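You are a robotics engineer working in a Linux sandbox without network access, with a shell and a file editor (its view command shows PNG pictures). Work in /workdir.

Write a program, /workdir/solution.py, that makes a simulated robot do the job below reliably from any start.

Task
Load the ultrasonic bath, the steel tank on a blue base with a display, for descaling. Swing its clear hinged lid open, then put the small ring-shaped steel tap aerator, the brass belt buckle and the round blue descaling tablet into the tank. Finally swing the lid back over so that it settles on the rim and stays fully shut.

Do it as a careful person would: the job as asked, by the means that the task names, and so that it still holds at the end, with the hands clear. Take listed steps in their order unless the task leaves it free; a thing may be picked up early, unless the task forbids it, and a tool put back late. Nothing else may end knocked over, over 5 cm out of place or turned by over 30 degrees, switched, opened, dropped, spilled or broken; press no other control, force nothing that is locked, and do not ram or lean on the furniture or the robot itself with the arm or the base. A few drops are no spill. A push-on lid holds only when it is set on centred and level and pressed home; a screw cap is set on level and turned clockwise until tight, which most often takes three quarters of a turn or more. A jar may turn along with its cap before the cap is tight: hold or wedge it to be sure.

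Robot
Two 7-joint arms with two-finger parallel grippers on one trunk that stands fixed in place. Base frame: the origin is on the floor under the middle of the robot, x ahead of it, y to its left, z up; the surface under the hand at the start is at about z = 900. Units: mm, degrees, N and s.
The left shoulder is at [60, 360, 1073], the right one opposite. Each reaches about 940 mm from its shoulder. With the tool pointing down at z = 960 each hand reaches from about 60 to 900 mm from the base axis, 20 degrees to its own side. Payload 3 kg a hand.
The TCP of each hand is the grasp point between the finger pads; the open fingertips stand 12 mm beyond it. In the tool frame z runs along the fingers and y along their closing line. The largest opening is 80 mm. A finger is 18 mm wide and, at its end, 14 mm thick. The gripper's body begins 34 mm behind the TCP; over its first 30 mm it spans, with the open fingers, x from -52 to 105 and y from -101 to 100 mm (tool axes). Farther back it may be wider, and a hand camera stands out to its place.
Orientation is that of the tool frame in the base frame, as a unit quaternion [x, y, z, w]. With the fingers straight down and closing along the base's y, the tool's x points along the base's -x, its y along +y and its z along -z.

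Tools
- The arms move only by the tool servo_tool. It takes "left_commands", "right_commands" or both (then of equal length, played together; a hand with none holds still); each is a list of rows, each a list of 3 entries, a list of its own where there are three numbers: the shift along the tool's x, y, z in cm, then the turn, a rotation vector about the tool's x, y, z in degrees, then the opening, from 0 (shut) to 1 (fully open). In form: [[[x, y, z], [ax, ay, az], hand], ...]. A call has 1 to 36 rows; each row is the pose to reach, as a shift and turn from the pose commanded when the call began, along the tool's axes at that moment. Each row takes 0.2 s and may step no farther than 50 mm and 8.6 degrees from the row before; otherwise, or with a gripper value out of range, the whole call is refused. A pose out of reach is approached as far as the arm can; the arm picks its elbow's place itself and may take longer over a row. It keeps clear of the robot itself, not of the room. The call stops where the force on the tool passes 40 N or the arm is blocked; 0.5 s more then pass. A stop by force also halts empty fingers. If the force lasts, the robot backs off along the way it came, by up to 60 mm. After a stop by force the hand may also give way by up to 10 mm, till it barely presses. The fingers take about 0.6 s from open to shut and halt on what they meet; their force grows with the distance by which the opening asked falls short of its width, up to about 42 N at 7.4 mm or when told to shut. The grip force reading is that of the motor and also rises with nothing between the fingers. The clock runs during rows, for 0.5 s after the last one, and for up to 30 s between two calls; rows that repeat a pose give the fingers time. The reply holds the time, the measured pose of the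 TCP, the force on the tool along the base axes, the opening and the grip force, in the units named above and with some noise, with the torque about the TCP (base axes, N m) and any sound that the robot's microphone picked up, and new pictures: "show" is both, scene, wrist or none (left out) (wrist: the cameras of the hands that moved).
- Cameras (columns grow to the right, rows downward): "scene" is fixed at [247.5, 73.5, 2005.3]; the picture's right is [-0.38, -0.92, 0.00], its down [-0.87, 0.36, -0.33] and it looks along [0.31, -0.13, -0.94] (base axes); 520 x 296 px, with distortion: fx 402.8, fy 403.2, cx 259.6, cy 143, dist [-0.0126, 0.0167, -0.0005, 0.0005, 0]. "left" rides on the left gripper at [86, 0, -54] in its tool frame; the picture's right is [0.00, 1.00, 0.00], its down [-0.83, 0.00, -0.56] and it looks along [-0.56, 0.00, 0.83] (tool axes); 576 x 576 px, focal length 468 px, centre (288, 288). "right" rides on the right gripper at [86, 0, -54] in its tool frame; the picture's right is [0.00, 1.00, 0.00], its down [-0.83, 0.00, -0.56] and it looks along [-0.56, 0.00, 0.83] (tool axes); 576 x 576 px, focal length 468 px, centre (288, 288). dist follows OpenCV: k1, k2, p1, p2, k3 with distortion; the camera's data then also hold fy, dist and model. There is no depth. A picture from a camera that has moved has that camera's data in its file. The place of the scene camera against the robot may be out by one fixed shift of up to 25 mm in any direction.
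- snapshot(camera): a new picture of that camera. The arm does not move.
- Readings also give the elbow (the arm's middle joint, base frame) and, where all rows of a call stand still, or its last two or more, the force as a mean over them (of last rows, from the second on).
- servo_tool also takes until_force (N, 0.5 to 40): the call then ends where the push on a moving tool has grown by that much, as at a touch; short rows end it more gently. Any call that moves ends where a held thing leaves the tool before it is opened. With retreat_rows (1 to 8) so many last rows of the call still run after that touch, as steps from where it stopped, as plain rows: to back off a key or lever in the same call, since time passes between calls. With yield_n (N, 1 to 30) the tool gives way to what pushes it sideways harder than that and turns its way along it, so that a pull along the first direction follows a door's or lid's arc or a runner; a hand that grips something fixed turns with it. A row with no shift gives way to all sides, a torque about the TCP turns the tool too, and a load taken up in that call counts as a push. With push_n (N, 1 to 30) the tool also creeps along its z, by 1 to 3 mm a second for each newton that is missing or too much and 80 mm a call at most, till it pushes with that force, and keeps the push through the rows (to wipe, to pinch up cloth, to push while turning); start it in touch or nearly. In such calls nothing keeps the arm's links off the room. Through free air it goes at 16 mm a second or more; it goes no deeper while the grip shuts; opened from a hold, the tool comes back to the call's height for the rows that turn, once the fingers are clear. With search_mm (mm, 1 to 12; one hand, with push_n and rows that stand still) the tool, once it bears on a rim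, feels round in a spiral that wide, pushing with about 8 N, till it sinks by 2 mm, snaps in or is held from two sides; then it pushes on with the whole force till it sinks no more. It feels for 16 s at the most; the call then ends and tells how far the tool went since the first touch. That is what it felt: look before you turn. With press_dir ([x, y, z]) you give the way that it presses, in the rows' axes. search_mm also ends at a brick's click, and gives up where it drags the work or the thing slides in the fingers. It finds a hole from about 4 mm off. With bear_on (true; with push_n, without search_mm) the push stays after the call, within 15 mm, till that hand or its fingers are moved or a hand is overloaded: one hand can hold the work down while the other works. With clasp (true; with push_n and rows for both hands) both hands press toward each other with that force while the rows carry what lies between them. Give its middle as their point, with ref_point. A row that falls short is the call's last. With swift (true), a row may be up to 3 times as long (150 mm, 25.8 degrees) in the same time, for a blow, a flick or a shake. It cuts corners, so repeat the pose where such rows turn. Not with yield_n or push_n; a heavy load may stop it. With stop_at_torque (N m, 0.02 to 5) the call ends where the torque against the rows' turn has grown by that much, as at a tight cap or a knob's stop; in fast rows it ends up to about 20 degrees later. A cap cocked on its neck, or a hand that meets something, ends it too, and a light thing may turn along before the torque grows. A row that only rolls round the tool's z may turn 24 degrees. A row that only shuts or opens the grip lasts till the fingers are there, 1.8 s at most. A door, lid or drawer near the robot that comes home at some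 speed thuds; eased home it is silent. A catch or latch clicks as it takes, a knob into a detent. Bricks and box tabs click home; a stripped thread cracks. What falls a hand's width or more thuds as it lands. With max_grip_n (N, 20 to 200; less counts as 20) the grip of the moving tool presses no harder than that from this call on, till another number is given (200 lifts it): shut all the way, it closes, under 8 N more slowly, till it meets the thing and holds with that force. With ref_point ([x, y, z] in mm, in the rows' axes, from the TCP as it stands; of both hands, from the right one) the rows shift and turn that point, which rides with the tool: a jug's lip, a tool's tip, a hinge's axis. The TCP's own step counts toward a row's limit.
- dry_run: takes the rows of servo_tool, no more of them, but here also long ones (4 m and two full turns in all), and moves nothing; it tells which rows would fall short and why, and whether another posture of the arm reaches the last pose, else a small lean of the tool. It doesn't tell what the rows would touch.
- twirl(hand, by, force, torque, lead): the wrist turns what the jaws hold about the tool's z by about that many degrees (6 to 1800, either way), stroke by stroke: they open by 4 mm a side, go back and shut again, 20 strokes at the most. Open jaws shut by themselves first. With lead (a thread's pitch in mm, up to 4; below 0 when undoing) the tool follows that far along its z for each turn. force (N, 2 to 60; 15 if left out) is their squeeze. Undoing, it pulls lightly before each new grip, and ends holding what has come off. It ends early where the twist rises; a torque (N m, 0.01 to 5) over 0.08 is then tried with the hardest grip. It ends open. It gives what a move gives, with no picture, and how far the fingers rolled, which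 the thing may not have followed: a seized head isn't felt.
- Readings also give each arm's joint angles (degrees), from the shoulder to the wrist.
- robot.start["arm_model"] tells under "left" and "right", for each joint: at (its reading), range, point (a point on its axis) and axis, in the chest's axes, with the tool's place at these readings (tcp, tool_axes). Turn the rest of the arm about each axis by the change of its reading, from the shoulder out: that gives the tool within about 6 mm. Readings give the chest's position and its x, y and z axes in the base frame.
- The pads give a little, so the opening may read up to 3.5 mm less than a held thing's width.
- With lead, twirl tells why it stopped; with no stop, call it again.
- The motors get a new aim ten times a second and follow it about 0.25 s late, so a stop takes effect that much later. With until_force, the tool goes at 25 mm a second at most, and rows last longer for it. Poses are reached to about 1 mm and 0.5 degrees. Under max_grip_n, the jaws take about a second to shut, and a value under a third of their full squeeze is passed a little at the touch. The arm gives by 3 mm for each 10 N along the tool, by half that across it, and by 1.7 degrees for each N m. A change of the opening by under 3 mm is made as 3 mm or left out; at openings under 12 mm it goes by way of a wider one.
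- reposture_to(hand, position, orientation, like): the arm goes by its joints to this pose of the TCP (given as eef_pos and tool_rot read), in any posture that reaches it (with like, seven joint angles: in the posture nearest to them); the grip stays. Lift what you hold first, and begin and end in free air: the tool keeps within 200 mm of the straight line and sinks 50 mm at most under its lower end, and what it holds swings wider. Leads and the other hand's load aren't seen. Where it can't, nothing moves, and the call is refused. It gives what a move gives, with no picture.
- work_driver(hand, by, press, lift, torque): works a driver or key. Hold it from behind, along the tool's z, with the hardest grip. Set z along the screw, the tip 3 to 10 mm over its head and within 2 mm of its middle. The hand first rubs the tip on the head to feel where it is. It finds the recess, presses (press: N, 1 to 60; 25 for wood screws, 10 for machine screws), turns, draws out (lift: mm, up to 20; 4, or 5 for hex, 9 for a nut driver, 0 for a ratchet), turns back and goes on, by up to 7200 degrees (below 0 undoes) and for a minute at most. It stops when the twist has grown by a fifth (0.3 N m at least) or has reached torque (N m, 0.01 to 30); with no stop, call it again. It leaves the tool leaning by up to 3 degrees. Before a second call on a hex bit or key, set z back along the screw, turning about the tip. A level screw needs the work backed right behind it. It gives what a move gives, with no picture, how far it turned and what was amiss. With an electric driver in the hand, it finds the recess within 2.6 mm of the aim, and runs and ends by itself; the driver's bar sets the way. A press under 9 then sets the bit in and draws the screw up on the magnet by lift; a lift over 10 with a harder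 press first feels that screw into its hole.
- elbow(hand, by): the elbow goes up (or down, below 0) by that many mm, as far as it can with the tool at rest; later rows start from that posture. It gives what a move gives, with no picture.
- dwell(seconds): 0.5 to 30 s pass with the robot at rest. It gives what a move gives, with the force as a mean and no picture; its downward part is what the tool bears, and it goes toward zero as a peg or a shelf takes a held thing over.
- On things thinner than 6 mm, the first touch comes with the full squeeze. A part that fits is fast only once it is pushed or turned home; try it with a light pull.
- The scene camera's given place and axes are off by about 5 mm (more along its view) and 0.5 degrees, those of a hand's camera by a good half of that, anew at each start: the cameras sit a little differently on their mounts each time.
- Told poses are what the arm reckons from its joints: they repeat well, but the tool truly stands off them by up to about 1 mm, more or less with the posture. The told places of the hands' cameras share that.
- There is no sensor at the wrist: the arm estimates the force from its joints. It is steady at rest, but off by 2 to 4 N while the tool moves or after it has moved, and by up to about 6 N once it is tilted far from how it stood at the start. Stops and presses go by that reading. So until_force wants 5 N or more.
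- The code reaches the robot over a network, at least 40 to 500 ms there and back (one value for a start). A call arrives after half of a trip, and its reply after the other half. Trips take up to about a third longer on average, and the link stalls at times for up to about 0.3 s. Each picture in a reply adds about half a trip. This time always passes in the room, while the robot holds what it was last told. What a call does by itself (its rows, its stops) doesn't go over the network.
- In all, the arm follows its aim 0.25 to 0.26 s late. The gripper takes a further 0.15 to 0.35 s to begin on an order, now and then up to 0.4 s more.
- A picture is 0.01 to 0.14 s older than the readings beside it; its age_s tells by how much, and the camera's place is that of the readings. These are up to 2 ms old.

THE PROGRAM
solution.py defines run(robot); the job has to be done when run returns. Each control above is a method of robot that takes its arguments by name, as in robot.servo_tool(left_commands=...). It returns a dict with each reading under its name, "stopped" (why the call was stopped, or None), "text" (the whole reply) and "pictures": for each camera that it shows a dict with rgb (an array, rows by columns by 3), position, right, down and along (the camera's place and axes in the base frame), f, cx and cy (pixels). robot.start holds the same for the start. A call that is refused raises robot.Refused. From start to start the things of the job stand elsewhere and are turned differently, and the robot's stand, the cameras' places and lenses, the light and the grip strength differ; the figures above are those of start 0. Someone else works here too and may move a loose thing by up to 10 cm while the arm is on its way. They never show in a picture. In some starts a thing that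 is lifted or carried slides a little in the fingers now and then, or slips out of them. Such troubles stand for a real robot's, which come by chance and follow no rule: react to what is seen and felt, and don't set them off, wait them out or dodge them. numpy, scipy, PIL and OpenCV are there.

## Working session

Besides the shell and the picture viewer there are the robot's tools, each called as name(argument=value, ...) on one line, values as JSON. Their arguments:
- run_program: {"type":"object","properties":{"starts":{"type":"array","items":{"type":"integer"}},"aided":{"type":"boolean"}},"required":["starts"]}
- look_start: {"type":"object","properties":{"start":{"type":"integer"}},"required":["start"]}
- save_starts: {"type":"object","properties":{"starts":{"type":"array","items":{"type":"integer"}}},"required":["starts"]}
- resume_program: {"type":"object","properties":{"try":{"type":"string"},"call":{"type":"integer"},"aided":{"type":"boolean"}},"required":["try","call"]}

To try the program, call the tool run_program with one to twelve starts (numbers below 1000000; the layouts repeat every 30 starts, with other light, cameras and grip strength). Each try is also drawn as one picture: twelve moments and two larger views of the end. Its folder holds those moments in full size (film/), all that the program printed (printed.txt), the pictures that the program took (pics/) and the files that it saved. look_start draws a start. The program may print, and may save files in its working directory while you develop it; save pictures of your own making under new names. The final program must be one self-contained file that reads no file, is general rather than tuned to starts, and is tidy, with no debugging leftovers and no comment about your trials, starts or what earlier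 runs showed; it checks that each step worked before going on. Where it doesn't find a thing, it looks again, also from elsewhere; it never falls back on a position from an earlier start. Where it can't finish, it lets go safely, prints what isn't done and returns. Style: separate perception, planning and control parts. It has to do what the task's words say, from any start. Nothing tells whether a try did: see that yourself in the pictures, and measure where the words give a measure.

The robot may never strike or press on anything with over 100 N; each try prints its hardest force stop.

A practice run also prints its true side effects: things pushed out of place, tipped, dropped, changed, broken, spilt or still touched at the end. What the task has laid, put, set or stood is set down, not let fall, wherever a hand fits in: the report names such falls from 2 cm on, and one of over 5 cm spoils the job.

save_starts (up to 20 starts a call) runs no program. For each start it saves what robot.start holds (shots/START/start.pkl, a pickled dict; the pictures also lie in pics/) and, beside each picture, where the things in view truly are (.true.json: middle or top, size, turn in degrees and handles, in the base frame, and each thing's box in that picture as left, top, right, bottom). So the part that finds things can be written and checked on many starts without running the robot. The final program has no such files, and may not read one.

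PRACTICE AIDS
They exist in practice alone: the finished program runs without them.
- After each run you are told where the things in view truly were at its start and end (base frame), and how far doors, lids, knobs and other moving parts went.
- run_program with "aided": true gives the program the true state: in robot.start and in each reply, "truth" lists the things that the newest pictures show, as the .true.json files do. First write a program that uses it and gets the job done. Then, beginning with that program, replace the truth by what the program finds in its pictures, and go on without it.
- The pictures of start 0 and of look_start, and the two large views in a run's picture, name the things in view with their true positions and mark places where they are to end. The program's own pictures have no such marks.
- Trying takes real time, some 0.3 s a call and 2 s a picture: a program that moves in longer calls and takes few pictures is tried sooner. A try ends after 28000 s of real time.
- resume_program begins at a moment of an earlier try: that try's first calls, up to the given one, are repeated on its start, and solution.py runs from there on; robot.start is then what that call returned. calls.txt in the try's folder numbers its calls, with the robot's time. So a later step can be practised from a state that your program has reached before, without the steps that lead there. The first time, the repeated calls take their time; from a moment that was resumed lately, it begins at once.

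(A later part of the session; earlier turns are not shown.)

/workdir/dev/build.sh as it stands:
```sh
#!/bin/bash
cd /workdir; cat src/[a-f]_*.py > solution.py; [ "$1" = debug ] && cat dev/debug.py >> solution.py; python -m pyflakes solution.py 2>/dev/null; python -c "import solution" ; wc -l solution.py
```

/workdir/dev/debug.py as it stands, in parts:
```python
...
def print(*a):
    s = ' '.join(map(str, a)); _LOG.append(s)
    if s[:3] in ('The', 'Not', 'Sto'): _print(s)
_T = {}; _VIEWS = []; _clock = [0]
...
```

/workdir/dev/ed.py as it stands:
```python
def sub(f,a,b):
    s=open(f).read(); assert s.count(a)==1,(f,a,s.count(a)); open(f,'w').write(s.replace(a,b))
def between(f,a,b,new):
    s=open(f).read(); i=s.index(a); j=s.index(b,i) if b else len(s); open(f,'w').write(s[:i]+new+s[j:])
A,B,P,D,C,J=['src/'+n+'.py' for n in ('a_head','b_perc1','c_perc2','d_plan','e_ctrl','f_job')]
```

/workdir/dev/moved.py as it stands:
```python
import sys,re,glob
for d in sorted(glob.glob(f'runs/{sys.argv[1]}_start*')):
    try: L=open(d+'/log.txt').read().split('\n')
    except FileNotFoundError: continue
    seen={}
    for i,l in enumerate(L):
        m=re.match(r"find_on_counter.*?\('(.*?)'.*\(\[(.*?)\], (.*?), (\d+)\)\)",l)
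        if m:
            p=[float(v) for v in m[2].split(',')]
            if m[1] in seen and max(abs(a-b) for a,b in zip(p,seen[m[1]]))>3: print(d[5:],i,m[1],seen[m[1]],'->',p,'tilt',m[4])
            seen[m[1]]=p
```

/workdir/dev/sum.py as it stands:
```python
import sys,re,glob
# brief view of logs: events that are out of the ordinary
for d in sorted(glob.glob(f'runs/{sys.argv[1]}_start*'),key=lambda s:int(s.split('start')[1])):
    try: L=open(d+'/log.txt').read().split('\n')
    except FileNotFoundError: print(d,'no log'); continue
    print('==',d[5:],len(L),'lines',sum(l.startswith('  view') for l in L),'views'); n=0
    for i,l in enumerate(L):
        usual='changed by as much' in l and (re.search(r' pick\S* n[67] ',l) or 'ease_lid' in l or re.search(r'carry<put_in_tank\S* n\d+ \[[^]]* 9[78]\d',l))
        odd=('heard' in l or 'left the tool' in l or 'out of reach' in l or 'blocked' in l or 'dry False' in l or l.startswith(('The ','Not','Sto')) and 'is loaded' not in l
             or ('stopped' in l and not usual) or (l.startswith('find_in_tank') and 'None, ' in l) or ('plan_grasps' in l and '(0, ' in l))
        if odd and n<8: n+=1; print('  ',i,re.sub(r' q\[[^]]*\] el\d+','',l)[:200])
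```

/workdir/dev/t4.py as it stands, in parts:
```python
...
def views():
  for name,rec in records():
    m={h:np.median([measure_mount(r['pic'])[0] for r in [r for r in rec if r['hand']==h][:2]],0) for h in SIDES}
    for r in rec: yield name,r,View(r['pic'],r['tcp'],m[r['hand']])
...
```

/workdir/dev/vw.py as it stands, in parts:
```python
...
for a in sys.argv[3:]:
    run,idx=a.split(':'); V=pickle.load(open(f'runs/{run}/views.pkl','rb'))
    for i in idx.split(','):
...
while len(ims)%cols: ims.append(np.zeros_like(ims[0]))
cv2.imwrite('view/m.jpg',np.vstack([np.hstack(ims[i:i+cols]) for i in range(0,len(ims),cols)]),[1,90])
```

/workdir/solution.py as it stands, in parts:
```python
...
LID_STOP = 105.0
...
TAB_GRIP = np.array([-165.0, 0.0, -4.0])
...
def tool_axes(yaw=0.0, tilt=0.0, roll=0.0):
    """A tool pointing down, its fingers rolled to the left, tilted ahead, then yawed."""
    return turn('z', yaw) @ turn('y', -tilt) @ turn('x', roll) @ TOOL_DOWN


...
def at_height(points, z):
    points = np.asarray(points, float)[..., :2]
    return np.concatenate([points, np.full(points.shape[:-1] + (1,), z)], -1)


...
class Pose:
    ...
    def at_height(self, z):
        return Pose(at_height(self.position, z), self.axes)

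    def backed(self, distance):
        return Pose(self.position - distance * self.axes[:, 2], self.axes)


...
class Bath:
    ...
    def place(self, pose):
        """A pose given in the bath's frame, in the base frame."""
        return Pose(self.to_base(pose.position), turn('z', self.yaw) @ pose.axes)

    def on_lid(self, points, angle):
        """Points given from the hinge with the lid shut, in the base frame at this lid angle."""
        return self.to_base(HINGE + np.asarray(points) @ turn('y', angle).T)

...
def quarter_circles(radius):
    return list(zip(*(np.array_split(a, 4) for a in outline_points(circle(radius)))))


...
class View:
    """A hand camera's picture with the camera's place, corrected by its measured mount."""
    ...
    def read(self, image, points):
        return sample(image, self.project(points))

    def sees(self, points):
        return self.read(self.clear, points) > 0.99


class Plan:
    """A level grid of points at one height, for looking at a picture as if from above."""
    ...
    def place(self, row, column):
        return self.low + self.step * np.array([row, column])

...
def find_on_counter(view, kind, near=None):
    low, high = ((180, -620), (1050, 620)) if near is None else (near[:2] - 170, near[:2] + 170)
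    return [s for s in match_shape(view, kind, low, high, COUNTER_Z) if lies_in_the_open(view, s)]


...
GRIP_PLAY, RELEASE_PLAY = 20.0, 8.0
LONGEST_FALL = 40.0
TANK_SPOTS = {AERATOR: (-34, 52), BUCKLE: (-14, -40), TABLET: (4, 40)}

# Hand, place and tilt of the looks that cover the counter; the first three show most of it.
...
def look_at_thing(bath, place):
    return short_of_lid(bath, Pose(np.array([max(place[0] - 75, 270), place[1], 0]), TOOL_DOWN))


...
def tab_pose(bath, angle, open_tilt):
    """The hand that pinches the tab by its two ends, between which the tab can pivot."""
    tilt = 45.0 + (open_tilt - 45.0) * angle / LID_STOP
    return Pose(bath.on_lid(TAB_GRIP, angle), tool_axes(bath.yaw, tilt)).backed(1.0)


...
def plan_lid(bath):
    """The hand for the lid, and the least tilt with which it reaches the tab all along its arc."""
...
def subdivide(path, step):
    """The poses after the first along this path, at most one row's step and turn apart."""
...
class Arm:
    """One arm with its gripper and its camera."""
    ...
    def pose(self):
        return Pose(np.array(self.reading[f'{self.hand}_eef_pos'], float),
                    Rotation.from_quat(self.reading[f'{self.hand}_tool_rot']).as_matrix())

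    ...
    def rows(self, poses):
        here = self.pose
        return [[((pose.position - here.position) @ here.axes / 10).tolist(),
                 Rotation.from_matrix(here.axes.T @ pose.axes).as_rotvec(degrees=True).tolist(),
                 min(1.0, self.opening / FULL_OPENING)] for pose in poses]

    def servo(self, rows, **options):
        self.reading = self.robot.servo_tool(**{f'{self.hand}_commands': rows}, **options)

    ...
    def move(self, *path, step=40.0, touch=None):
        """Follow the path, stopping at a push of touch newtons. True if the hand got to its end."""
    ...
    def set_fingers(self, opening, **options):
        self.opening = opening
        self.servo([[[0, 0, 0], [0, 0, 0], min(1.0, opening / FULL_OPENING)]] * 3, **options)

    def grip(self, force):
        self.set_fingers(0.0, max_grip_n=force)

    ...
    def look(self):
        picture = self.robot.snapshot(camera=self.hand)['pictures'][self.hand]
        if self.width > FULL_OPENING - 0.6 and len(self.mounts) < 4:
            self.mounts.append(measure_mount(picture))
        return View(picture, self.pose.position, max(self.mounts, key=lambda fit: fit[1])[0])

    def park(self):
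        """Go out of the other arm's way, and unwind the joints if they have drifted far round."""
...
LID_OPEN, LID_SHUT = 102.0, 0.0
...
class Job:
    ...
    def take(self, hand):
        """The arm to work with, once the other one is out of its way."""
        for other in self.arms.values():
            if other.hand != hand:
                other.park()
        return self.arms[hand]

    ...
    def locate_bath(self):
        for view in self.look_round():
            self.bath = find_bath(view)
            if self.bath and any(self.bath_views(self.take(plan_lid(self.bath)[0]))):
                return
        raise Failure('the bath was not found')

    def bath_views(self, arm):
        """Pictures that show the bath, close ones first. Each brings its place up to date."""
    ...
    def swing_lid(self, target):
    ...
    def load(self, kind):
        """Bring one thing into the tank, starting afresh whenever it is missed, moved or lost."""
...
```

```bash
cd /workdir; python dev/moved.py 014; python dev/sum.py 014 | grep -v "slipped out\|set_fingers<grip\|  l  n\|  r  n" | cut -c1-180
```

```text
014_start38 49 tap aerator [616.0, 229.0, 908.0] -> [600.0, 191.0, 908.0] tilt 0
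014_start38 99 belt buckle [505.0, 201.0, 904.0] -> [508.0, 180.0, 904.0] tilt 0
014_start38 172 descaling tablet [288.0, -91.0, 908.0] -> [525.0, 24.0, 908.0] tilt 0
014_start39 49 tap aerator [484.0, 227.0, 908.0] -> [355.0, 112.0, 912.0] tilt 90
014_start41 49 tap aerator [575.0, 269.0, 908.0] -> [545.0, 121.0, 908.0] tilt 0
014_start42 52 tap aerator [598.0, 126.0, 908.0] -> [589.0, 11.0, 908.0] tilt 0
014_start42 155 descaling tablet [463.0, -251.0, 908.0] -> [459.0, -206.0, 908.0] tilt 180
014_start43 49 tap aerator [633.0, 281.0, 908.0] -> [545.0, 105.0, 908.0] tilt 0
014_start43 100 belt buckle [552.0, 234.0, 904.0] -> [545.0, 165.0, 904.0] tilt 0
== 014_start38 253 lines 40 views
   42   t64 l put_in_tank<load n11 [ 604.7  198.2 1122.4] [-76.   0.  -0.] F[-0.9, 1.6, 1.2] w31.3 ['heard: thud']
   90   t145 l pick<load n8 [503.9 199.8 912.6] [-83.   0.   0.] F[-0.3, 1.5, 0.5] w68.0 ["stopped in row 7 (left hand): the force on the tool changed by as much as was asked; the 
   92   t150 l put_in_tank<load n10 [ 506.8  184.9 1121.1] [-76.   0.   0.] F[-1.0, 0.7, 0.5] w52.1 ['heard: thud']
   109   t176 l pick<load n8 [509.3 179.5 912.7] [16.  0. -0.] F[0.0, 2.7, 1.5] w67.8 ["stopped in row 7 (left hand): the force on the tool changed by as much as was asked; the com
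   164   t262 r put_in_tank<load n21 [ 519.    20.4 1132.9] [ 6. -0.  0.] F[-1.6, 0.9, -0.8] w44.9 ['heard: thud']
== 014_start39 363 lines 62 views
   42   t67 l put_in_tank<load n16 [ 509.8  120.8 1127.4] [-42.   0.  -0.] F[-0.4, 0.3, 0.3] w29.8 ['heard: thud']
   193 find_in_tank (0.1s): ('tap aerator', None, ([355.0, 112.0, 912.0], 132.0, 90))
   198 find_in_tank (0.1s): ('tap aerator', None, ([355.0, 112.0, 912.0], 132.0, 90))
   247   t362 l pick<load n8 [515.6 103.5 912.4] [-27.   0.   0.] F[-0.5, 0.2, 0.6] w67.8 ["stopped in row 7 (left hand): the force on the tool changed by as much as was asked; the
   249   t367 l put_in_tank<load n8 [ 514.7  102.9 1098.3] [-27.   0.  -0.] F[-0.3, -0.2, 0.3] w52.2 ['heard: thud']
   266   t392 l pick<load n8 [518.  102.9 912.5] [-26.   0.   0.] F[0.1, 1.4, 0.5] w67.8 ["stopped in row 7 (left hand): the force on the tool changed by as much as was asked; the 
== 014_start41 207 lines 28 views
   42   t62 l put_in_tank<load n19 [ 545.5  124.3 1132.3] [-21.   0.  -0.] F[0.0, 1.4, -0.8] w31.2 ['heard: thud']
   92   t139 r pick<load n8 [ 453.1 -109.5  912.3] [12.  0. -0.] F[0.7, 0.4, 1.8] w68.0 ["stopped in row 7 (right hand): the force on the tool changed by as much as was asked; the 
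   94   t143 r put_in_tank<load n6 [ 453.5 -109.4 1050.1] [12. -0.  0.] F[0.0, 0.2, 0.2] w52.4 ['heard: thud']
   111   t164 r pick<load n8 [ 453.8 -107.2  912.3] [13. -0.  0.] F[0.6, 0.3, 1.5] w67.6 ["stopped in row 6 (right hand): the force on the tool changed by as much as was asked; the
   145   t219 r put_in_tank<load n8 [ 405.1 -247.2 1099.5] [-0.  0. -0.] F[0.2, 1.1, 1.4] w44.4 ['heard: thud']
== 014_start42 211 lines 30 views
   44   t70 l put_in_tank<load n19 [ 586.3   14.3 1131.4] [21. -0.  0.] F[1.7, -0.3, -1.5] w31.0 ['heard: thud']
   94   t156 r pick<load n8 [ 376.6 -148.4  912.2] [-63.  -0.  -0.] F[-0.1, 0.4, 0.1] w67.9 ["stopped in row 6 (right hand): the force on the tool changed by as much as was asked; 
   96   t162 r put_in_tank<load n7 [ 375.4 -148.7 1077.9] [-63.  -0.   0.] F[-0.5, 1.6, 2.1] w51.9 ['heard: thud']
   113   t189 r pick<load n8 [ 374.9 -151.1  911.8] [-66.   0.  -0.] F[1.2, 0.0, 1.7] w67.9 ["stopped in row 7 (right hand): the force on the tool changed by as much as was asked; 
   148   t247 r put_in_tank<load n8 [ 461.2 -250.5 1099. ] [ 0.  0. -0.] F[-0.6, -0.6, 0.2] w44.9 ['heard: thud']
== 014_start43 229 lines 35 views
   42   t64 l put_in_tank<load n20 [ 549.3  112.1 1133.7] [-14.   0.   0.] F[1.4, -0.5, 0.4] w31.2 ['heard: thud']
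   91   t138 l pick<load n8 [552.4 235.3 912.5] [-54.  -0.  -0.] F[-0.1, -0.9, 0.7] w67.6 ["stopped in row 7 (left hand): the force on the tool changed by as much as was asked; the
   93   t144 l put_in_tank<load n12 [ 545.4  175.3 1125.4] [-34.   0.   0.] F[0.4, 0.0, 0.2] w55.8 ['heard: thud']
   110   t167 l pick<load n8 [544.2 166.1 913.6] [-34.  10.   0.] F[1.0, -1.0, 0.1] w68.0 ["stopped in row 7 (left hand): the force on the tool changed by as much as was asked; the
   168   t247 r put_in_tank<load n8 [ 292.5 -193.8 1099.3] [ 0.  0. -0.] F[-0.7, 0.3, 0.3] w45.0 ['heard: thud']
```

```bash
cd /workdir; f(){ sed 's/ q\[[^]]*\] el[0-9]*//' | cut -c1-175; }; sed -n '165,235p' runs/014_start38/log.txt | grep -v "  view\|look_from\|withdraw\|park" | f
```

```text
  t262 r put_in_tank<load n21 [ 519.    20.4 1132.9] [ 6. -0.  0.] F[-1.6, 0.9, -0.8] w44.9 ['heard: thud']
  t265 r set_fingers<grip<put_in_tank<load n3 [ 519.    20.4 1133. ] [ 6. -0.  0.] F[-1.7, 0.9, -0.8] w0.0 
The descaling tablet slipped out of the fingers.
find_on_counter (0.1s): ('descaling tablet', ['[526.5  23.4 900. ] yaw0 0.93'], ([525.0, 24.0, 908.0], 20.0, 0))
plan_grasps (0.1s): (9, [(array([15., -0.,  0.]), 38.0), (array([15., 10.,  0.]), 38.0), (array([15., 20.,  0.]), 38.0)])
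  dry True [526.5  23.4 915.5] [15. -0.  0.]
plan_deposits (1.4s): (460, array([ 2. , 30. , 85.7]))
  dry True [705.2  57.5 985.7] [-1. -0. 15.]
  t278 l pick<load n4 [ 526.6   24.  1119.3] [15.  0. -0.] F[0.4, 1.2, -1.3] w57.5 
  t285 l pick<load n6 [525.9  23.4 985.8] [15. -0.  0.] F[-0.2, 1.4, 1.2] w57.5 
find_on_counter (0.1s): ('descaling tablet', ['[526.   24.4 900. ] yaw0 0.92'], ([525.0, 24.0, 908.0], 20.0, 0))
  t288 l pick<load n4 [526.8  24.3 928.5] [15.  0. -0.] F[1.2, 1.8, 1.2] w57.5 ["stopped in row 4 (left hand): the force on the tool changed by as much as was asked; the comma
find_on_counter (0.1s): ('descaling tablet', ['[527.   23.4 900. ] yaw0 0.93'], ([525.0, 24.0, 908.0], 20.0, 0))
plan_grasps (0.1s): (9, [(array([15., -0.,  0.]), 38.0), (array([15., 10.,  0.]), 38.0), (array([15., 20.,  0.]), 38.0)])
  dry True [527.   23.4 915.5] [-15.  20.   0.]
plan_deposits (1.4s): (450, array([ 2. , 30. , 85.7]))
  dry True [705.2  57.5 985.7] [-1. -0. 15.]
  t298 l pick<load n5 [ 527.5   24.1 1120. ] [-15.  20.  -0.] F[0.4, 1.4, 0.5] w57.5 
  t304 l pick<load n6 [526.4  22.  984.7] [-15.  20.   0.] F[0.2, 2.2, -0.5] w57.5 
find_on_counter (0.1s): ('descaling tablet', ['[527.   23.4 900. ] yaw0 0.92'], ([525.0, 24.0, 908.0], 20.0, 0))
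  t308 l pick<load n4 [527.3  23.3 930.4] [-15.  20.  -0.] F[-0.5, 0.7, -0.2] w57.8 ["stopped in row 3 (left hand): the force on the tool changed by as much as was asked; the 
find_on_counter (0.1s): ('descaling tablet', ['[526.5  23.4 900. ] yaw0 0.93'], ([525.0, 24.0, 908.0], 20.0, 0))
plan_grasps (0.1s): (9, [(array([15., -0.,  0.]), 38.0), (array([15., 10.,  0.]), 38.0), (array([15., 20.,  0.]), 38.0)])
find_on_counter (0.1s): ('descaling tablet', ['[527.   23.9 900. ] yaw0 0.93'], ([525.0, 24.0, 908.0], 20.0, 0))
plan_grasps (0.1s): (9, [(array([15., -0.,  0.]), 38.0), (array([15., 10.,  0.]), 38.0), (array([15., 20.,  0.]), 38.0)])
find_on_counter (0.1s): ('descaling tablet', ['[526.   22.4 900. ] yaw0 0.93'], ([525.0, 24.0, 908.0], 20.0, 0))
plan_grasps (0.1s): (9, [(array([15., -0.,  0.]), 38.0), (array([15., 10.,  0.]), 38.0), (array([15., 20.,  0.]), 38.0)])
find_on_counter (0.1s): ('descaling tablet', ['[526.   23.9 900. ] yaw0 0.93'], ([525.0, 24.0, 908.0], 20.0, 0))
plan_grasps (0.1s): (9, [(array([15., -0.,  0.]), 38.0), (array([15., 10.,  0.]), 38.0), (array([15., 20.,  0.]), 38.0)])
find_on_counter (0.1s): ('descaling tablet', ['[526.5  22.9 900. ] yaw0 0.94'], ([525.0, 24.0, 908.0], 20.0, 0))
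plan_grasps (0.1s): (9, [(array([15., -0.,  0.]), 38.0), (array([15., 10.,  0.]), 38.0), (array([15., 20.,  0.]), 38.0)])
find_in_tank (0.2s): ('belt buckle', '[685.4 -19.5 954. ] yaw0 0.76', ([684.0, -19.0, 958.0], -1.0, 0))
find_in_tank (0.1s): ('descaling tablet', '[678.4  86.  954. ] yaw0 0.62', ([525.0, 24.0, 908.0], 20.0, 0))
find_in_tank (0.1s): ('tap aerator', '[678.4  83.5 954. ] yaw0 0.72', ([677.0, 84.0, 962.0], 56.0, 0))
find_bath (0.1s): (array([703.2,  27.7,  -0.8]), [778.0, 27.0, 1046.0])
measure_lid (0.1s): (None, 101.1)
```

```bash
cd /workdir; cat > dev/crop.py <<'E'
import sys,pickle,cv2,numpy as np; sys.path.insert(0,'.')
import solution as S
# crop.py run name : plan-view crops round the named thing in all views where it's tilted
run,name=sys.argv[1:3]; lo=int(sys.argv[3]); ims=[]
for i,v in enumerate(pickle.load(open(f'runs/{run}/views.pkl','rb'))):
    t=v['truth'].get(name)
    if i<lo or not t: continue
    w=S.View(v['pic'],v['tcp'],v['mount']); c=np.array(t['centre'])
    if not w.sees(c): continue
    p=S.Plan(c[:2]-40,c[:2]+40,c[2],0.5); im=w.read(w.rgb,p.points)[::-1,::-1,::-1].copy()
    cv2.putText(im,f'{i} {np.linalg.norm(c-w.origin):.0f}',(3,12),0,.4,(0,0,255)); ims.append(im)
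ims=ims[:14]
while len(ims)%7: ims.append(np.zeros_like(ims[0]))
cv2.imwrite('view/m.jpg',np.vstack([np.hstack(ims[i:i+7]) for i in range(0,len(ims),7)]),[1,92])
E
python dev/crop.py 014_start39 "tap aerator" 6;  sed -n '44,75p' runs/014_start39/log.txt | grep find_on | cut -c1-170
```

```text
find_on_counter (0.1s): ('tap aerator', ['[496.8 107.8 900. ] yaw0 0.48'], ([355.0, 112.0, 912.0], 132.0, 90))
find_on_counter (0.6s): ('tap aerator', ['[484.  225.5 900. ] yaw0 0.83', '[499.5 108.5 900. ] yaw0 0.42'], ([355.0, 112.0, 912.0], 132.0, 90))
find_on_counter (0.5s): ('tap aerator', ['[ 585.  -374.5  900. ] yaw0 0.37', '[ 531. -395.  900.] yaw0 0.36'], ([355.0, 112.0, 912.0], 132.0, 90))
find_on_counter (0.1s): ('tap aerator', ['[353. 112. 900.] yaw0 0.63', '[496.5 112.5 900. ] yaw0 0.43'], ([355.0, 112.0, 912.0], 132.0, 90))
find_on_counter (0.1s): ('tap aerator', ['[360. 115. 900.] yaw0 0.46'], ([355.0, 112.0, 912.0], 132.0, 90))
find_on_counter (0.6s): ('tap aerator', ['[ 585.  -374.5  900. ] yaw0 0.39', '[347.5 -46.5 900. ] yaw0 0.36'], ([355.0, 112.0, 912.0], 132.0, 90))
find_on_counter (0.6s): ('tap aerator', ['[353.5 111.  900. ] yaw0 0.72', '[502.  106.5 900. ] yaw0 0.36'], ([355.0, 112.0, 912.0], 132.0, 90))
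find_on_counter (0.1s): ('tap aerator', ['[360.5 115.  900. ] yaw0 0.43', '[338.5 -37.  900. ] yaw0 0.36'], ([355.0, 112.0, 912.0], 132.0, 90))
find_on_counter (0.6s): ('tap aerator', ['[500.5 105.  900. ] yaw0 0.42'], ([355.0, 112.0, 912.0], 132.0, 90))
find_on_counter (0.5s): ('tap aerator', ['[354.  111.5 900. ] yaw0 0.73', '[499.5 105.5 900. ] yaw0 0.37'], ([355.0, 112.0, 912.0], 132.0, 90))
```

View /workdir/view/m.jpg

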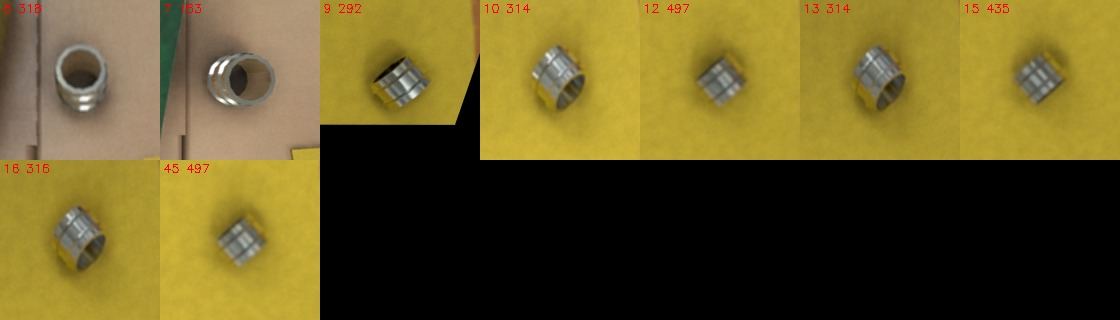

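```bash
cd /workdir; f(){ sed 's/ q\[[^]]*\] el[0-9]*//; s/<move_tab<swing_lid//; s/\["stopped in \(row [0-9]*\).*/ stop \1/' | cut -c1-130; }; for s in 38 39 41 42 43; do echo == $s; grep "ease_lid" runs/014_start$s/log.txt | f; done; grep "move_tab\|find_bath" runs/014_start43/log.txt | f | sed -n '3,9p;15,26p'
```

```text
== 38
  t373 l ease_lid_down n32 [ 615.3   28.3 1068. ] [-0. 46. -0.] F[3.9, 1.5, -0.6] w59.8 
  t377 l ease_lid_down n35 [ 613.7   28.1 1057.9] [-1. 46.  0.] F[2.7, 3.0, -1.2] w59.8  stop row 15
  t379 l ease_lid_down n26 [ 613.8   28.  1057.9] [-1. 45.  0.] F[2.2, 1.9, -1.4] w59.8  stop row 6
== 39
  t538 l ease_lid_down n32 [ 611.1   26.  1068.7] [-0. 46.  0.] F[0.0, 0.5, 2.3] w60.2 
  t540 l ease_lid_down n36 [ 610.5   25.8 1065.7] [-0. 46.  0.] F[-5.2, -0.1, 2.0] w59.8  stop row 7
  t544 l ease_lid_down n33 [ 610.4   27.1 1054. ] [-1. 45.  0.] F[-1.8, -0.9, 1.1] w60.2  stop row 15
  t548 l ease_lid_down n23 [ 610.2   26.9 1047.4] [-1. 45.  0.] F[-0.7, 2.2, 2.3] w59.8  stop row 12
  t550 l ease_lid_down n17 [ 610.2   26.9 1047.6] [-1. 45.  0.] F[-2.6, 1.1, 0.9] w59.8  stop row 6
== 41
  t298 l ease_lid_down n32 [ 614.5   76.9 1069.6] [-0. 46. -0.] F[0.2, -0.6, 2.3] w60.0 
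  t300 l ease_lid_down n36 [ 613.8   77.4 1062.7] [-0. 45.  0.] F[1.3, -5.7, 1.5] w60.0  stop row 10
  t304 l ease_lid_down n30 [ 613.6   78.3 1052.6] [-0. 45. -0.] F[0.3, -4.2, 1.2] w60.0  stop row 15
  t306 l ease_lid_down n22 [ 613.6   78.3 1052.7] [-0. 45. -0.] F[0.5, -4.4, 1.0] w60.0  stop row 6
== 42
  t327 r ease_lid_down n31 [ 657.2  -18.8 1068.9] [ 0. 46. -0.] F[-0.3, -0.8, 3.7] w60.0 
  t334 r ease_lid_down n36 [ 656.   -18.8 1041. ] [ 0. 45. -0.] F[-2.7, 0.8, 4.9] w60.0  stop row 31
  t336 r ease_lid_down n12 [ 656.9  -18.8 1040.9] [ 0. 45.  0.] F[-0.6, 0.9, 1.7] w60.0  stop row 7
== 43
  t326 l ease_lid_down n32 [ 613.3   75.7 1067.9] [-0. 46.  0.] F[4.5, -2.8, -1.2] w59.6 
  t329 l ease_lid_down n35 [ 610.3   76.6 1059.6] [-0. 45. -0.] F[0.9, -1.3, 0.4] w59.6  stop row 13
  t331 l ease_lid_down n28 [ 610.3   76.6 1059.6] [-0. 46. -0.] F[0.8, -1.7, 0.2] w59.6  stop row 6
find_bath (0.1s): (array([699.9,  79.4,   0.1]), [776.0, 80.0, 1046.0])
find_bath (0.1s): (array([699.9,  79. ,  -0.1]), [776.0, 80.0, 1046.0])
  t17 l move_tab<swing_lid n4 [ 588.8   79.3 1063.7] [ 0. 45.  0.] F[1.1, -1.5, -0.4] w80.0 
  t19 l move_tab<swing_lid n7 [ 610.1   78.6 1043.6] [-0. 45.  0.] F[-0.3, -1.1, -1.0] w80.0 
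  t21 l set_fingers<grip n3 [ 610.2   79.3 1043.5] [-0. 45.  0.] F[0.9, 1.3, -0.8] w60.0 
  t29 l move_tab<swing_lid n34 [ 805.3   78.4 1210.6] [-0. 50.  0.] F[-0.6, 3.8, 0.1] w60.0 
  t31 l set_fingers n3 [ 805.3   78.4 1210.6] [-0. 50.  0.] F[0.0, -0.9, -1.3] w80.0 
  t314 l move_tab<swing_lid n4 [ 786.8   75.4 1227.1] [-0. 50.  0.] F[0.4, -1.3, -1.0] w79.8 
  t317 l move_tab<swing_lid n8 [ 809.9   76.3 1208.1] [-0. 50.  0.] F[1.2, -1.0, -1.5] w79.8 
  t319 l set_fingers<grip n3 [ 810.    77.2 1208.3] [-0. 50. -0.] F[1.4, -0.9, -1.0] w60.0 
  t326 l ease_lid_down n32 [ 613.3   75.7 1067.9] [-0. 46.  0.] F[4.5, -2.8, -1.2] w59.6 
  t329 l ease_lid_down n35 [ 610.3   76.6 1059.6] [-0. 45. -0.] F[0.9, -1.3, 0.4] w59.6  stop row 13
  t331 l ease_lid_down n28 [ 610.3   76.6 1059.6] [-0. 46. -0.] F[0.8, -1.7, 0.2] w59.6  stop row 6
  t333 l set_fingers n3 [ 610.    77.2 1059.6] [-0. 45. -0.] F[0.9, -1.3, -0.6] w79.6 
```

```bash
cd /workdir; cat > dev/lidtest.py <<'E'

def run(robot):
    global LID_GRIP_N, tab_pose
    job = Job(robot); job.locate_bath()
    land = []
    e = job.ease_lid_down
    def ease(arm, tilt):
        e(arm, tilt); land.append(round(arm.pose.position[2] - 1043, 1))
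    job.ease_lid_down = ease
    for force, shut_tilt in VARIANTS:
        LID_GRIP_N = force
        def tab_pose(bath, angle, open_tilt):
            tilt = shut_tilt + (open_tilt - shut_tilt) * angle / LID_STOP
            return Pose(bath.on_lid(TAB_GRIP, angle), tool_axes(bath.yaw, tilt)).backed(1.0)
        b = [np.array([job.bath.x, job.bath.y])]
        ok1 = job.swing_lid(LID_OPEN); any(job.bath_views(job.take(plan_lid(job.bath)[0]))); b.append(np.array([job.bath.x, job.bath.y]))
        ok2 = job.swing_lid(LID_SHUT); any(job.bath_views(job.take(plan_lid(job.bath)[0]))); b.append(np.array([job.bath.x, job.bath.y]))
        print('Stop', force, shut_tilt, ok1, ok2, land[-1:], (b[1] - b[0]).round(), (b[2] - b[1]).round())
VARIANTS = [(20, 45), (45, 45), (20, 65), (45, 65), (20, 45), (45, 45), (20, 65), (45, 65)]
E
cat src/[a-f]_*.py dev/lidtest.py dev/debug.py > solution.py
```

```text
(no output)
```

run_program(starts=[38,43])

```text
start 38: the program ran to its end; ended at 518 s after 270 calls; force stops 1, the hardest at 40 N; side effects: none; picture: runs/015_start38/film.png
truly, at the start (base frame, mm): ultrasonic bath lid middle [695.0, 30.0, 1041.0], turned to -0.0 degrees (shut 0.0, open 105.0); tap aerator middle [616.0, 229.0, 908.0], turned -5.0 degrees; ultrasonic bath top [700.0, 30.0, 954.0], turned -90.0 degrees; brass belt buckle middle [505.0, 201.0, 904.0], turned 8.0 degrees; descaling tablet middle [288.0, -91.0, 908.0], turned 107.0 degrees; tea towel holder bottom arm middle [856.0, 116.0, 1557.0], turned to 8.0 degrees (shut 0.0, open 80.0); crank washer crank middle [840.0, 399.0, 1057.0], turned to 0.0 degrees (shut 0.0, open 360.0)
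truly, at the end (base frame, mm): ultrasonic bath lid middle [717.0, 11.0, 1041.0], turned to -0.0 degrees (shut 0.0, open 105.0); tap aerator middle [616.0, 229.0, 908.0], turned -5.0 degrees; brass belt buckle middle [505.0, 201.0, 904.0], turned 8.0 degrees; descaling tablet middle [288.0, -91.0, 908.0], turned 107.0 degrees; ultrasonic bath start button middle [617.0, -50.0, 946.0], slid to -0.0 (shut 0.0, open 3.0); ultrasonic bath time button middle [631.0, 89.0, 946.0], slid to -0.0 (shut 0.0, open 3.0); shower rose middle [510.0, -50.0, 908.0], turned -50.0 degrees; ultrasonic bath middle [704.0, 12.0, 968.0], turned -96.0 degrees; yellow duster middle [337.0, 69.0, 901.0], its own corners [[206.0, 185.0, 901.0], [218.0, -54.0, 901.0], [460.0, -44.0, 901.0], [448.0, 195.0, 901.0]], 100% lying open; battery charger refresh button middle [525.0, -250.0, 925.0], slid to -0.0 (shut 0.0, open 3.0); battery tester button middle [526.0, -384.0, 927.0], slid to -0.0 (shut 0.0, open 3.0); battery charger middle [580.0, -250.0, 918.0], turned -90.0 degrees; sponge middle [500.0, 300.0, 916.0]; wind-up torch crank middle [518.0, -608.0, 966.0], turned to 0.0 degrees (shut 0.0, open 360.0); battery tester middle [560.0, -410.0, 919.0], turned -90.0 degrees; wind-up torch switch switch middle [559.0, -551.0, 941.0], turned to -0.0 degrees (shut 0.0, open 20.0)
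truly, parts that move: ultrasonic bath lid turns from 0 (shut) to 105 (open) degrees: -0 at the start, -0 to 100.8 on the way, -0 at the end; tea towel holder bottom arm turns from 0 (shut) to 80 (open) degrees: 8 at the start, 8 to 8 on the way, 8 at the end; crank washer crank turns from 0 (shut) to 360 (open) degrees: 0 at the start, 0 to 0 on the way, 0 at the end; battery charger refresh button slides from 0 (shut) to 3 (open) mm: -0 at the start, -0 to -0 on the way, -0 at the end; battery tester button slides from 0 (shut) to 3 (open) mm: -0 at the start, -0 to -0 on the way, -0 at the end; ultrasonic bath time button slides from 0 (shut) to 3 (open) mm: -0 at the start, -0 to -0 on the way, -0 at the end; ultrasonic bath start button slides from 0 (shut) to 3 (open) mm: -0 at the start, -0 to -0 on the way, -0 at the end; left top drawer slides from 0 (shut) to 380 (open) mm: 0 at the start, 0 to 0 on the way, 0 at the end
Stop 20 45 True True [np.float64(14.6)] [ 2. -1.] [-9. -1.]
Stop 45 45 True True [np.float64(115.4)] [ 4. -3.] [-9. -5.]
Stop 20 65 True True [np.float64(-5.5)] [ 5. -2.] [7. 1.]
Stop 45 65 True True [np.float64(126.1)] [ 6. -1.] [-3.  1.]
Stop 20 45 True True [np.float64(-4.3)] [ 6. -2.] [10. -2.]
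Stop 45 45 True True [np.float64(17.5)] [ 4. -1.] [-13.   0.]
Stop 20 65 True True [np.float64(-6.1)] [ 5. -2.] [ 8. -0.]
Stop 45 65 True True [np.float64(16.2)] [ 9. -2.] [-10.   1.]

start 43: the program ran to its end; ended at 471 s after 238 calls; force stops 0; side effects: none; picture: runs/015_start43/film.png
truly, at the start (base frame, mm): ultrasonic bath lid middle [695.0, 80.0, 1041.0], turned to -0.0 degrees (shut 0.0, open 105.0); tap aerator middle [633.0, 281.0, 908.0], turned 87.0 degrees; ultrasonic bath top [700.0, 80.0, 954.0], turned -90.0 degrees; brass belt buckle middle [552.0, 234.0, 904.0], turned -53.0 degrees; descaling tablet middle [293.0, -194.0, 908.0], turned -166.0 degrees; battery charger refresh button middle [525.0, -200.0, 925.0], slid to -0.0 (shut 0.0, open 3.0); sponge middle [500.0, 350.0, 916.0]; ultrasonic bath time button middle [602.0, 150.0, 946.0], slid to -0.0 (shut 0.0, open 3.0); battery charger middle [580.0, -200.0, 918.0], turned -90.0 degrees
truly, at the end (base frame, mm): ultrasonic bath lid middle [679.0, 61.0, 1041.0], turned to -0.0 degrees (shut 0.0, open 105.0); tap aerator middle [633.0, 281.0, 908.0], turned 87.0 degrees; ultrasonic bath top [684.0, 60.0, 954.0], turned -92.0 degrees; brass belt buckle middle [552.0, 234.0, 904.0], turned -53.0 degrees; descaling tablet middle [293.0, -194.0, 908.0], turned -166.0 degrees; ultrasonic bath start button middle [583.0, -5.0, 946.0], slid to -0.0 (shut 0.0, open 3.0); ultrasonic bath time button middle [589.0, 134.0, 946.0], slid to -0.0 (shut 0.0, open 3.0); shower rose middle [510.0, 0.0, 908.0], turned -50.0 degrees; ultrasonic bath middle [666.0, 61.0, 968.0], turned -92.0 degrees; yellow duster middle [337.0, 118.0, 901.0], its own corners [[206.0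, 235.0, 901.0], [218.0, -4.0, 901.0], [460.0, 6.0, 901.0], [448.0, 245.0, 901.0]], 100% lying open; battery charger refresh button middle [525.0, -200.0, 925.0], slid to -0.0 (shut 0.0, open 3.0); wind-up torch crank middle [517.0, -558.0, 966.0], turned to 0.0 degrees (shut 0.0, open 360.0); battery charger middle [580.0, -200.0, 918.0], turned -90.0 degrees; battery tester button middle [526.0, -334.0, 927.0], slid to -0.0 (shut 0.0, open 3.0); sponge middle [500.0, 350.0, 916.0]; wind-up torch switch switch middle [559.0, -501.0, 941.0], turned to -0.0 degrees (shut 0.0, open 20.0)
truly, parts that move: ultrasonic bath lid turns from 0 (shut) to 105 (open) degrees: -0 at the start, -0 to 101.7 on the way, -0 at the end; battery charger refresh button slides from 0 (shut) to 3 (open) mm: -0 at the start, -0 to -0 on the way, -0 at the end; ultrasonic bath time button slides from 0 (shut) to 3 (open) mm: -0 at the start, -0 to -0 on the way, -0 at the end; battery tester button slides from 0 (shut) to 3 (open) mm: -0 at the start, -0 to -0 on the way, -0 at the end; wind-up torch switch switch turns from 0 (shut) to 20 (open) degrees: -0 at the start, -0 to -0 on the way, -0 at the end; ultrasonic bath start button slides from 0 (shut) to 3 (open) mm: -0 at the start, -0 to -0 on the way, -0 at the end; tea towel holder bottom arm turns from 0 (shut) to 80 (open) degrees: 8 at the start, 8 to 8 on the way, 8 at the end; wind-up torch crank turns from 0 (shut) to 360 (open) degrees: 0 at the start, 0 to 0 on the way, 0 at the end
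Stop 20 45 True True [np.float64(11.8)] [ 1. -1.] [-9. -3.]
Stop 45 45 True True [np.float64(16.9)] [ 2. -0.] [-13.  -1.]
Stop 20 65 True True [np.float64(-4.0)] [ 2. -2.] [ 1. -1.]
Stop 45 65 True True [np.float64(7.2)] [ 3. -2.] [-4. -1.]
Stop 20 45 True True [np.float64(-0.9)] [ 1. -1.] [ 2. -1.]
Stop 45 45 True True [np.float64(16.8)] [ 5. -1.] [-13.  -1.]
Stop 20 65 True True [np.float64(5.1)] [ 5. -1.] [-4. -1.]
Stop 45 65 True True [np.float64(-2.6)] [ 4. -2.] [ 2. -1.]
```

```bash
cd /workdir; python - <<'E'
import sys; sys.path.insert(0,'dev')
from ed import *
sub(D,"    tilt = 45.0 + (open_tilt - 45.0) * angle / LID_STOP","    tilt = SHUT_TILT + (open_tilt - SHUT_TILT) * angle / LID_STOP")
sub(D,"LONGEST_FALL = 40.0\n","LONGEST_FALL = 40.0\nSHUT_TILT = 65.0        # of the hand at the shut lid's tab; the flatter, the less the tab has to pivot\n")
E
cat > dev/lietest.py <<'E'

def run(robot):
    arm = Arm(robot, 'left'); Arm(robot, 'right').park(); bath = Bath(2000, 0, 0)
    def where(n='tap aerator'):
        arm.look(); t = _T[n]; return at_height(t['centre'], 900), t
    def down(p, axes, z):
        arm.move(Pose(at_height(p, 1000), axes)); arm.move(Pose(at_height(p, z + 10), axes)); arm.move(Pose(at_height(p, z), axes), step=3, touch=6)
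    def up(): arm.move(arm.pose.at_height(1000))
    p, t = where()
    arm.opening = 50; down(p, tool_axes(0, 12), 915); arm.grip(30); up()
    spot = np.array([420., -130, 900]); axes = tool_axes(0, -55)
    down(spot, axes, 922); arm.set_fingers(50); up()
    for k in range(6):
        arm.opening = 80
        arm.move(look_at_thing(bath, spot)); p, t = where(); print('Stop', k, t['centre'], t['yaw'], t['tilt'])
        arm.move(Pose(at_height(p + (20, 40, 0), 1330), tool_axes(0, -12))); arm.look()
        arm.opening = 49
        arm.move(Pose(at_height(p, 985), tool_axes(0))); arm.look()
        down(p, tool_axes(0), 915.5); arm.grip(30); print('Stop  w', arm.width); up()
        if k == 3: spot = np.array([330., 60, 900])
        down(spot, tool_axes(40), 916.5 + (k >= 3)); arm.set_fingers(50); up()
    for n, h in (('descaling tablet', 16), ('brass belt buckle', 8)):
        arm.opening = 80
        arm.move(look_at_thing(bath, at_height(_T[n]['centre'], 900))); p, t = where(n)
        arm.opening = 0; down(p, tool_axes(0), 912 + h - 4); z = arm.pose.position[2]
        for push in (6,):
            arm.servo(arm.rows(subdivide([arm.pose, Pose(arm.pose.position + (-50, 0, 0), arm.pose.axes)], 4.0)), push_n=push)
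            up(); arm.move(look_at_thing(bath, p)); q, t = where(n); print('Stop drag', n, z, q - p, t['tilt'])
E
cat src/[a-f]_*.py dev/lietest.py dev/debug.py > solution.py
```

```text
(no output)
```

run_program(starts=[37], aided=true)

```text
start 37: the program ran to its end; ended at 213 s after 126 calls; force stops 0; side effects: none; picture: runs/016_start37/film.png
truly, at the start (base frame, mm): ultrasonic bath lid middle [745.0, 30.0, 1041.0], turned to -0.0 degrees (shut 0.0, open 105.0); tap aerator middle [536.0, 179.0, 908.0], turned 27.0 degrees; ultrasonic bath top [750.0, 30.0, 954.0], turned -90.0 degrees; brass belt buckle middle [559.0, 76.0, 904.0], turned 68.0 degrees; descaling tablet middle [434.0, -294.0, 908.0], turned 157.0 degrees; battery charger refresh button middle [575.0, -250.0, 925.0], slid to -0.0 (shut 0.0, open 3.0); battery charger middle [630.0, -250.0, 918.0], turned -90.0 degrees; ultrasonic bath start button middle [652.0, -40.0, 946.0], slid to -0.0 (shut 0.0, open 3.0)
truly, at the end (base frame, mm): ultrasonic bath lid middle [745.0, 30.0, 1041.0], turned to -0.0 degrees (shut 0.0, open 105.0); ultrasonic bath top [750.0, 30.0, 954.0], turned -90.0 degrees; brass belt buckle middle [514.0, 76.0, 904.0], turned 70.0 degrees; descaling tablet middle [434.0, -294.0, 908.0], turned 157.0 degrees; yellow duster middle [385.0, 68.0, 901.0], its own corners [[256.0, 185.0, 901.0], [268.0, -54.0, 901.0], [509.0, -39.0, 901.0], [498.0, 188.0, 901.0]], 100% lying open; ultrasonic bath time button middle [652.0, 100.0, 946.0], slid to -0.0 (shut 0.0, open 3.0); shower rose middle [560.0, -50.0, 908.0], turned -50.0 degrees; ultrasonic bath start button middle [652.0, -40.0, 946.0], slid to -0.0 (shut 0.0, open 3.0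); sponge middle [550.0, 300.0, 916.0]; ultrasonic bath middle [733.0, 30.0, 968.0], turned -90.0 degrees; battery tester button middle [576.0, -384.0, 927.0], slid to -0.0 (shut 0.0, open 3.0); battery charger refresh button middle [575.0, -250.0, 925.0], slid to -0.0 (shut 0.0, open 3.0); wind-up torch crank middle [567.0, -608.0, 966.0], turned to 0.0 degrees (shut 0.0, open 360.0); battery tester middle [610.0, -410.0, 919.0], turned -90.0 degrees; wind-up torch switch switch middle [609.0, -551.0, 941.0], turned to -0.0 degrees (shut 0.0, open 20.0); battery charger middle [630.0, -250.0, 918.0], turned -90.0 degrees
truly, parts that move: ultrasonic bath lid turns from 0 (shut) to 105 (open) degrees: -0 at the start, -0 to -0 on the way, -0 at the end; battery charger refresh button slides from 0 (shut) to 3 (open) mm: -0 at the start, -0 to -0 on the way, -0 at the end; ultrasonic bath start button slides from 0 (shut) to 3 (open) mm: -0 at the start, -0 to -0 on the way, -0 at the end; battery tester button slides from 0 (shut) to 3 (open) mm: -0 at the start, -0 to -0 on the way, -0 at the end; ultrasonic bath time button slides from 0 (shut) to 3 (open) mm: -0 at the start, -0 to -0 on the way, -0 at the end; left top drawer slides from 0 (shut) to 380 (open) mm: 0 at the start, 0 to 0 on the way, 0 at the end; wind-up torch crank turns from 0 (shut) to 360 (open) degrees: 0 at the start, 0 to 0 on the way, 0 at the end; wind-up torch switch switch turns from 0 (shut) to 20 (open) degrees: -0 at the start, -0 to -0 on the way, -0 at the end
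Stop 0 [420.0, -131.0, 911.0] 88.0 90
Stop  w 21.8
Stop 1 [419.0, -132.0, 911.0] 131.0 90
Stop  w 26.3
Stop 2 [421.0, -131.0, 911.0] 170.0 90
Stop  w 15.7
Stop 3 [420.0, -131.0, 911.0] -140.0 90
Stop  w 25.4
Stop 4 [330.0, 60.0, 912.0] -101.0 90
Stop  w 21.8
Stop 5 [331.0, 60.0, 912.0] -51.0 90
Stop  w 26.5
Stop drag descaling tablet 1105.4 [0. 0. 0.] 0
Stop drag brass belt buckle 921.1 [-45.   0.   0.] 0
```

```bash
cd /workdir; dev/build.sh; cat > dev/t13.py <<'E'
import sys,pickle,dataclasses,glob; sys.path.insert(0,'.')
import solution as S, numpy as np
V=[v for r in ('016_start37','014_start39') for v in pickle.load(open(f'runs/{r}/views.pkl','rb')) if v['truth'].get('tap aerator',{}).get('tilt')==90]
W=[(S.View(v['pic'],v['tcp'],v['mount']),np.array(v['truth']['tap aerator']['centre'])) for v in V]
Wp=[(w,c) for w,c in W if w.sees(c)][:26]
print([int(np.linalg.norm(c-w.origin)) for w,c in Wp])
S.LIKELY_MATCH=0.25
for r,b in ((11.2,1),(12.5,1),(12.5,2),(13.5,2),(14.5,2),(13.5,3),(15,3),(16,3)):
    k=dataclasses.replace(S.AERATOR,lines=S.quarter_circles(r),lines_z=11.,line_blur=b)
    tr=[];fa=[];er=[]
    for w,c in Wp:
        F=S.find_on_counter(w,k,c); t=[s for s in F if np.linalg.norm(s.place[:2]-c[:2])<12]
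        tr.append(t[0].score if t else 0); er.append(np.linalg.norm(t[0].place[:2]-c[:2]) if t else 0)
    for w,c in W[::4]:
        fa+= [(round(s.score,2),tuple(s.place[:2].astype(int).tolist())) for s in S.find_on_counter(w,k) if np.linalg.norm(s.place[:2]-c[:2])>20][:1]
    print(r,b,(np.array(tr)*100).astype(int),'err',round(max(er),1),'false',sorted(fa)[-3:])
E
python dev/t13.py
```

```text
1084 solution.py
[311, 498, 157, 310, 498, 157, 311, 498, 157, 311, 498, 157, 302, 497, 156, 304, 495, 157, 291, 314, 497, 314, 434, 315, 496]
11.2 1 [37 49 41 42 55 28 57 63 47 42 54 30 43 73 57 54 71 45 61 47 72 45 72 47
 70] err 10.5 false [(0.43, (581, -549)), (0.44, (525, -40)), (0.44, (579, -552))]
12.5 1 [25 57 31 42 52 27 55 53 47 38 51 33 31 72 52 58 69 43 63 54 71 58 72 57
 68] err 10.5 false [(0.48, (500, 106)), (0.56, (580, -549)), (0.58, (579, -550))]
12.5 2 [26 51 33 36 50  0 53 55 41 37 48 25 32 69 50 54 68 33 60 52 69 55 70 56
 67] err 11.5 false [(0.44, (500, 106)), (0.52, (580, -550)), (0.53, (579, -551))]
13.5 2 [ 0 56 27 39 52 32 52 51 42 38 49 32 27 70 46 55 67 46 61 54 69 56 70 57
 67] err 11.5 false [(0.59, (435, -192)), (0.62, (435, -195)), (0.65, (433, -294))]
14.5 2 [ 0 57  0 45 53 40 50 46 41 42 52 37 41 69 38 56 66 48 63 54 67 56 68 58
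 65] err 11.0 false [(0.77, (435, -192)), (0.78, (435, -194)), (0.79, (433, -294))]
13.5 3 [ 0 47 26 34 47 27 46 46 33 34 41  0 26 64  0 50 63 38 57 49 64 52 65 53
 62] err 10.5 false [(0.75, (436, -194)), (0.77, (434, -192)), (0.78, (433, -293))]
15 3 [ 0 51  0 37 48 33 45 44 35 37 43 30 36 64  0 52 63 42 59 51 64 53 65 55
 62] err 3.4 false [(0.79, (436, -193)), (0.84, (433, -293)), (0.84, (434, -193))]
16 3 [ 0 52  0 40 47 38 44 41 35 39 45 33 40 64 32 53 62 44 59 52 64 54 64 56
 61] err 11.2 false [(0.8, (437, -193)), (0.86, (434, -192)), (0.87, (433, -293))]
```

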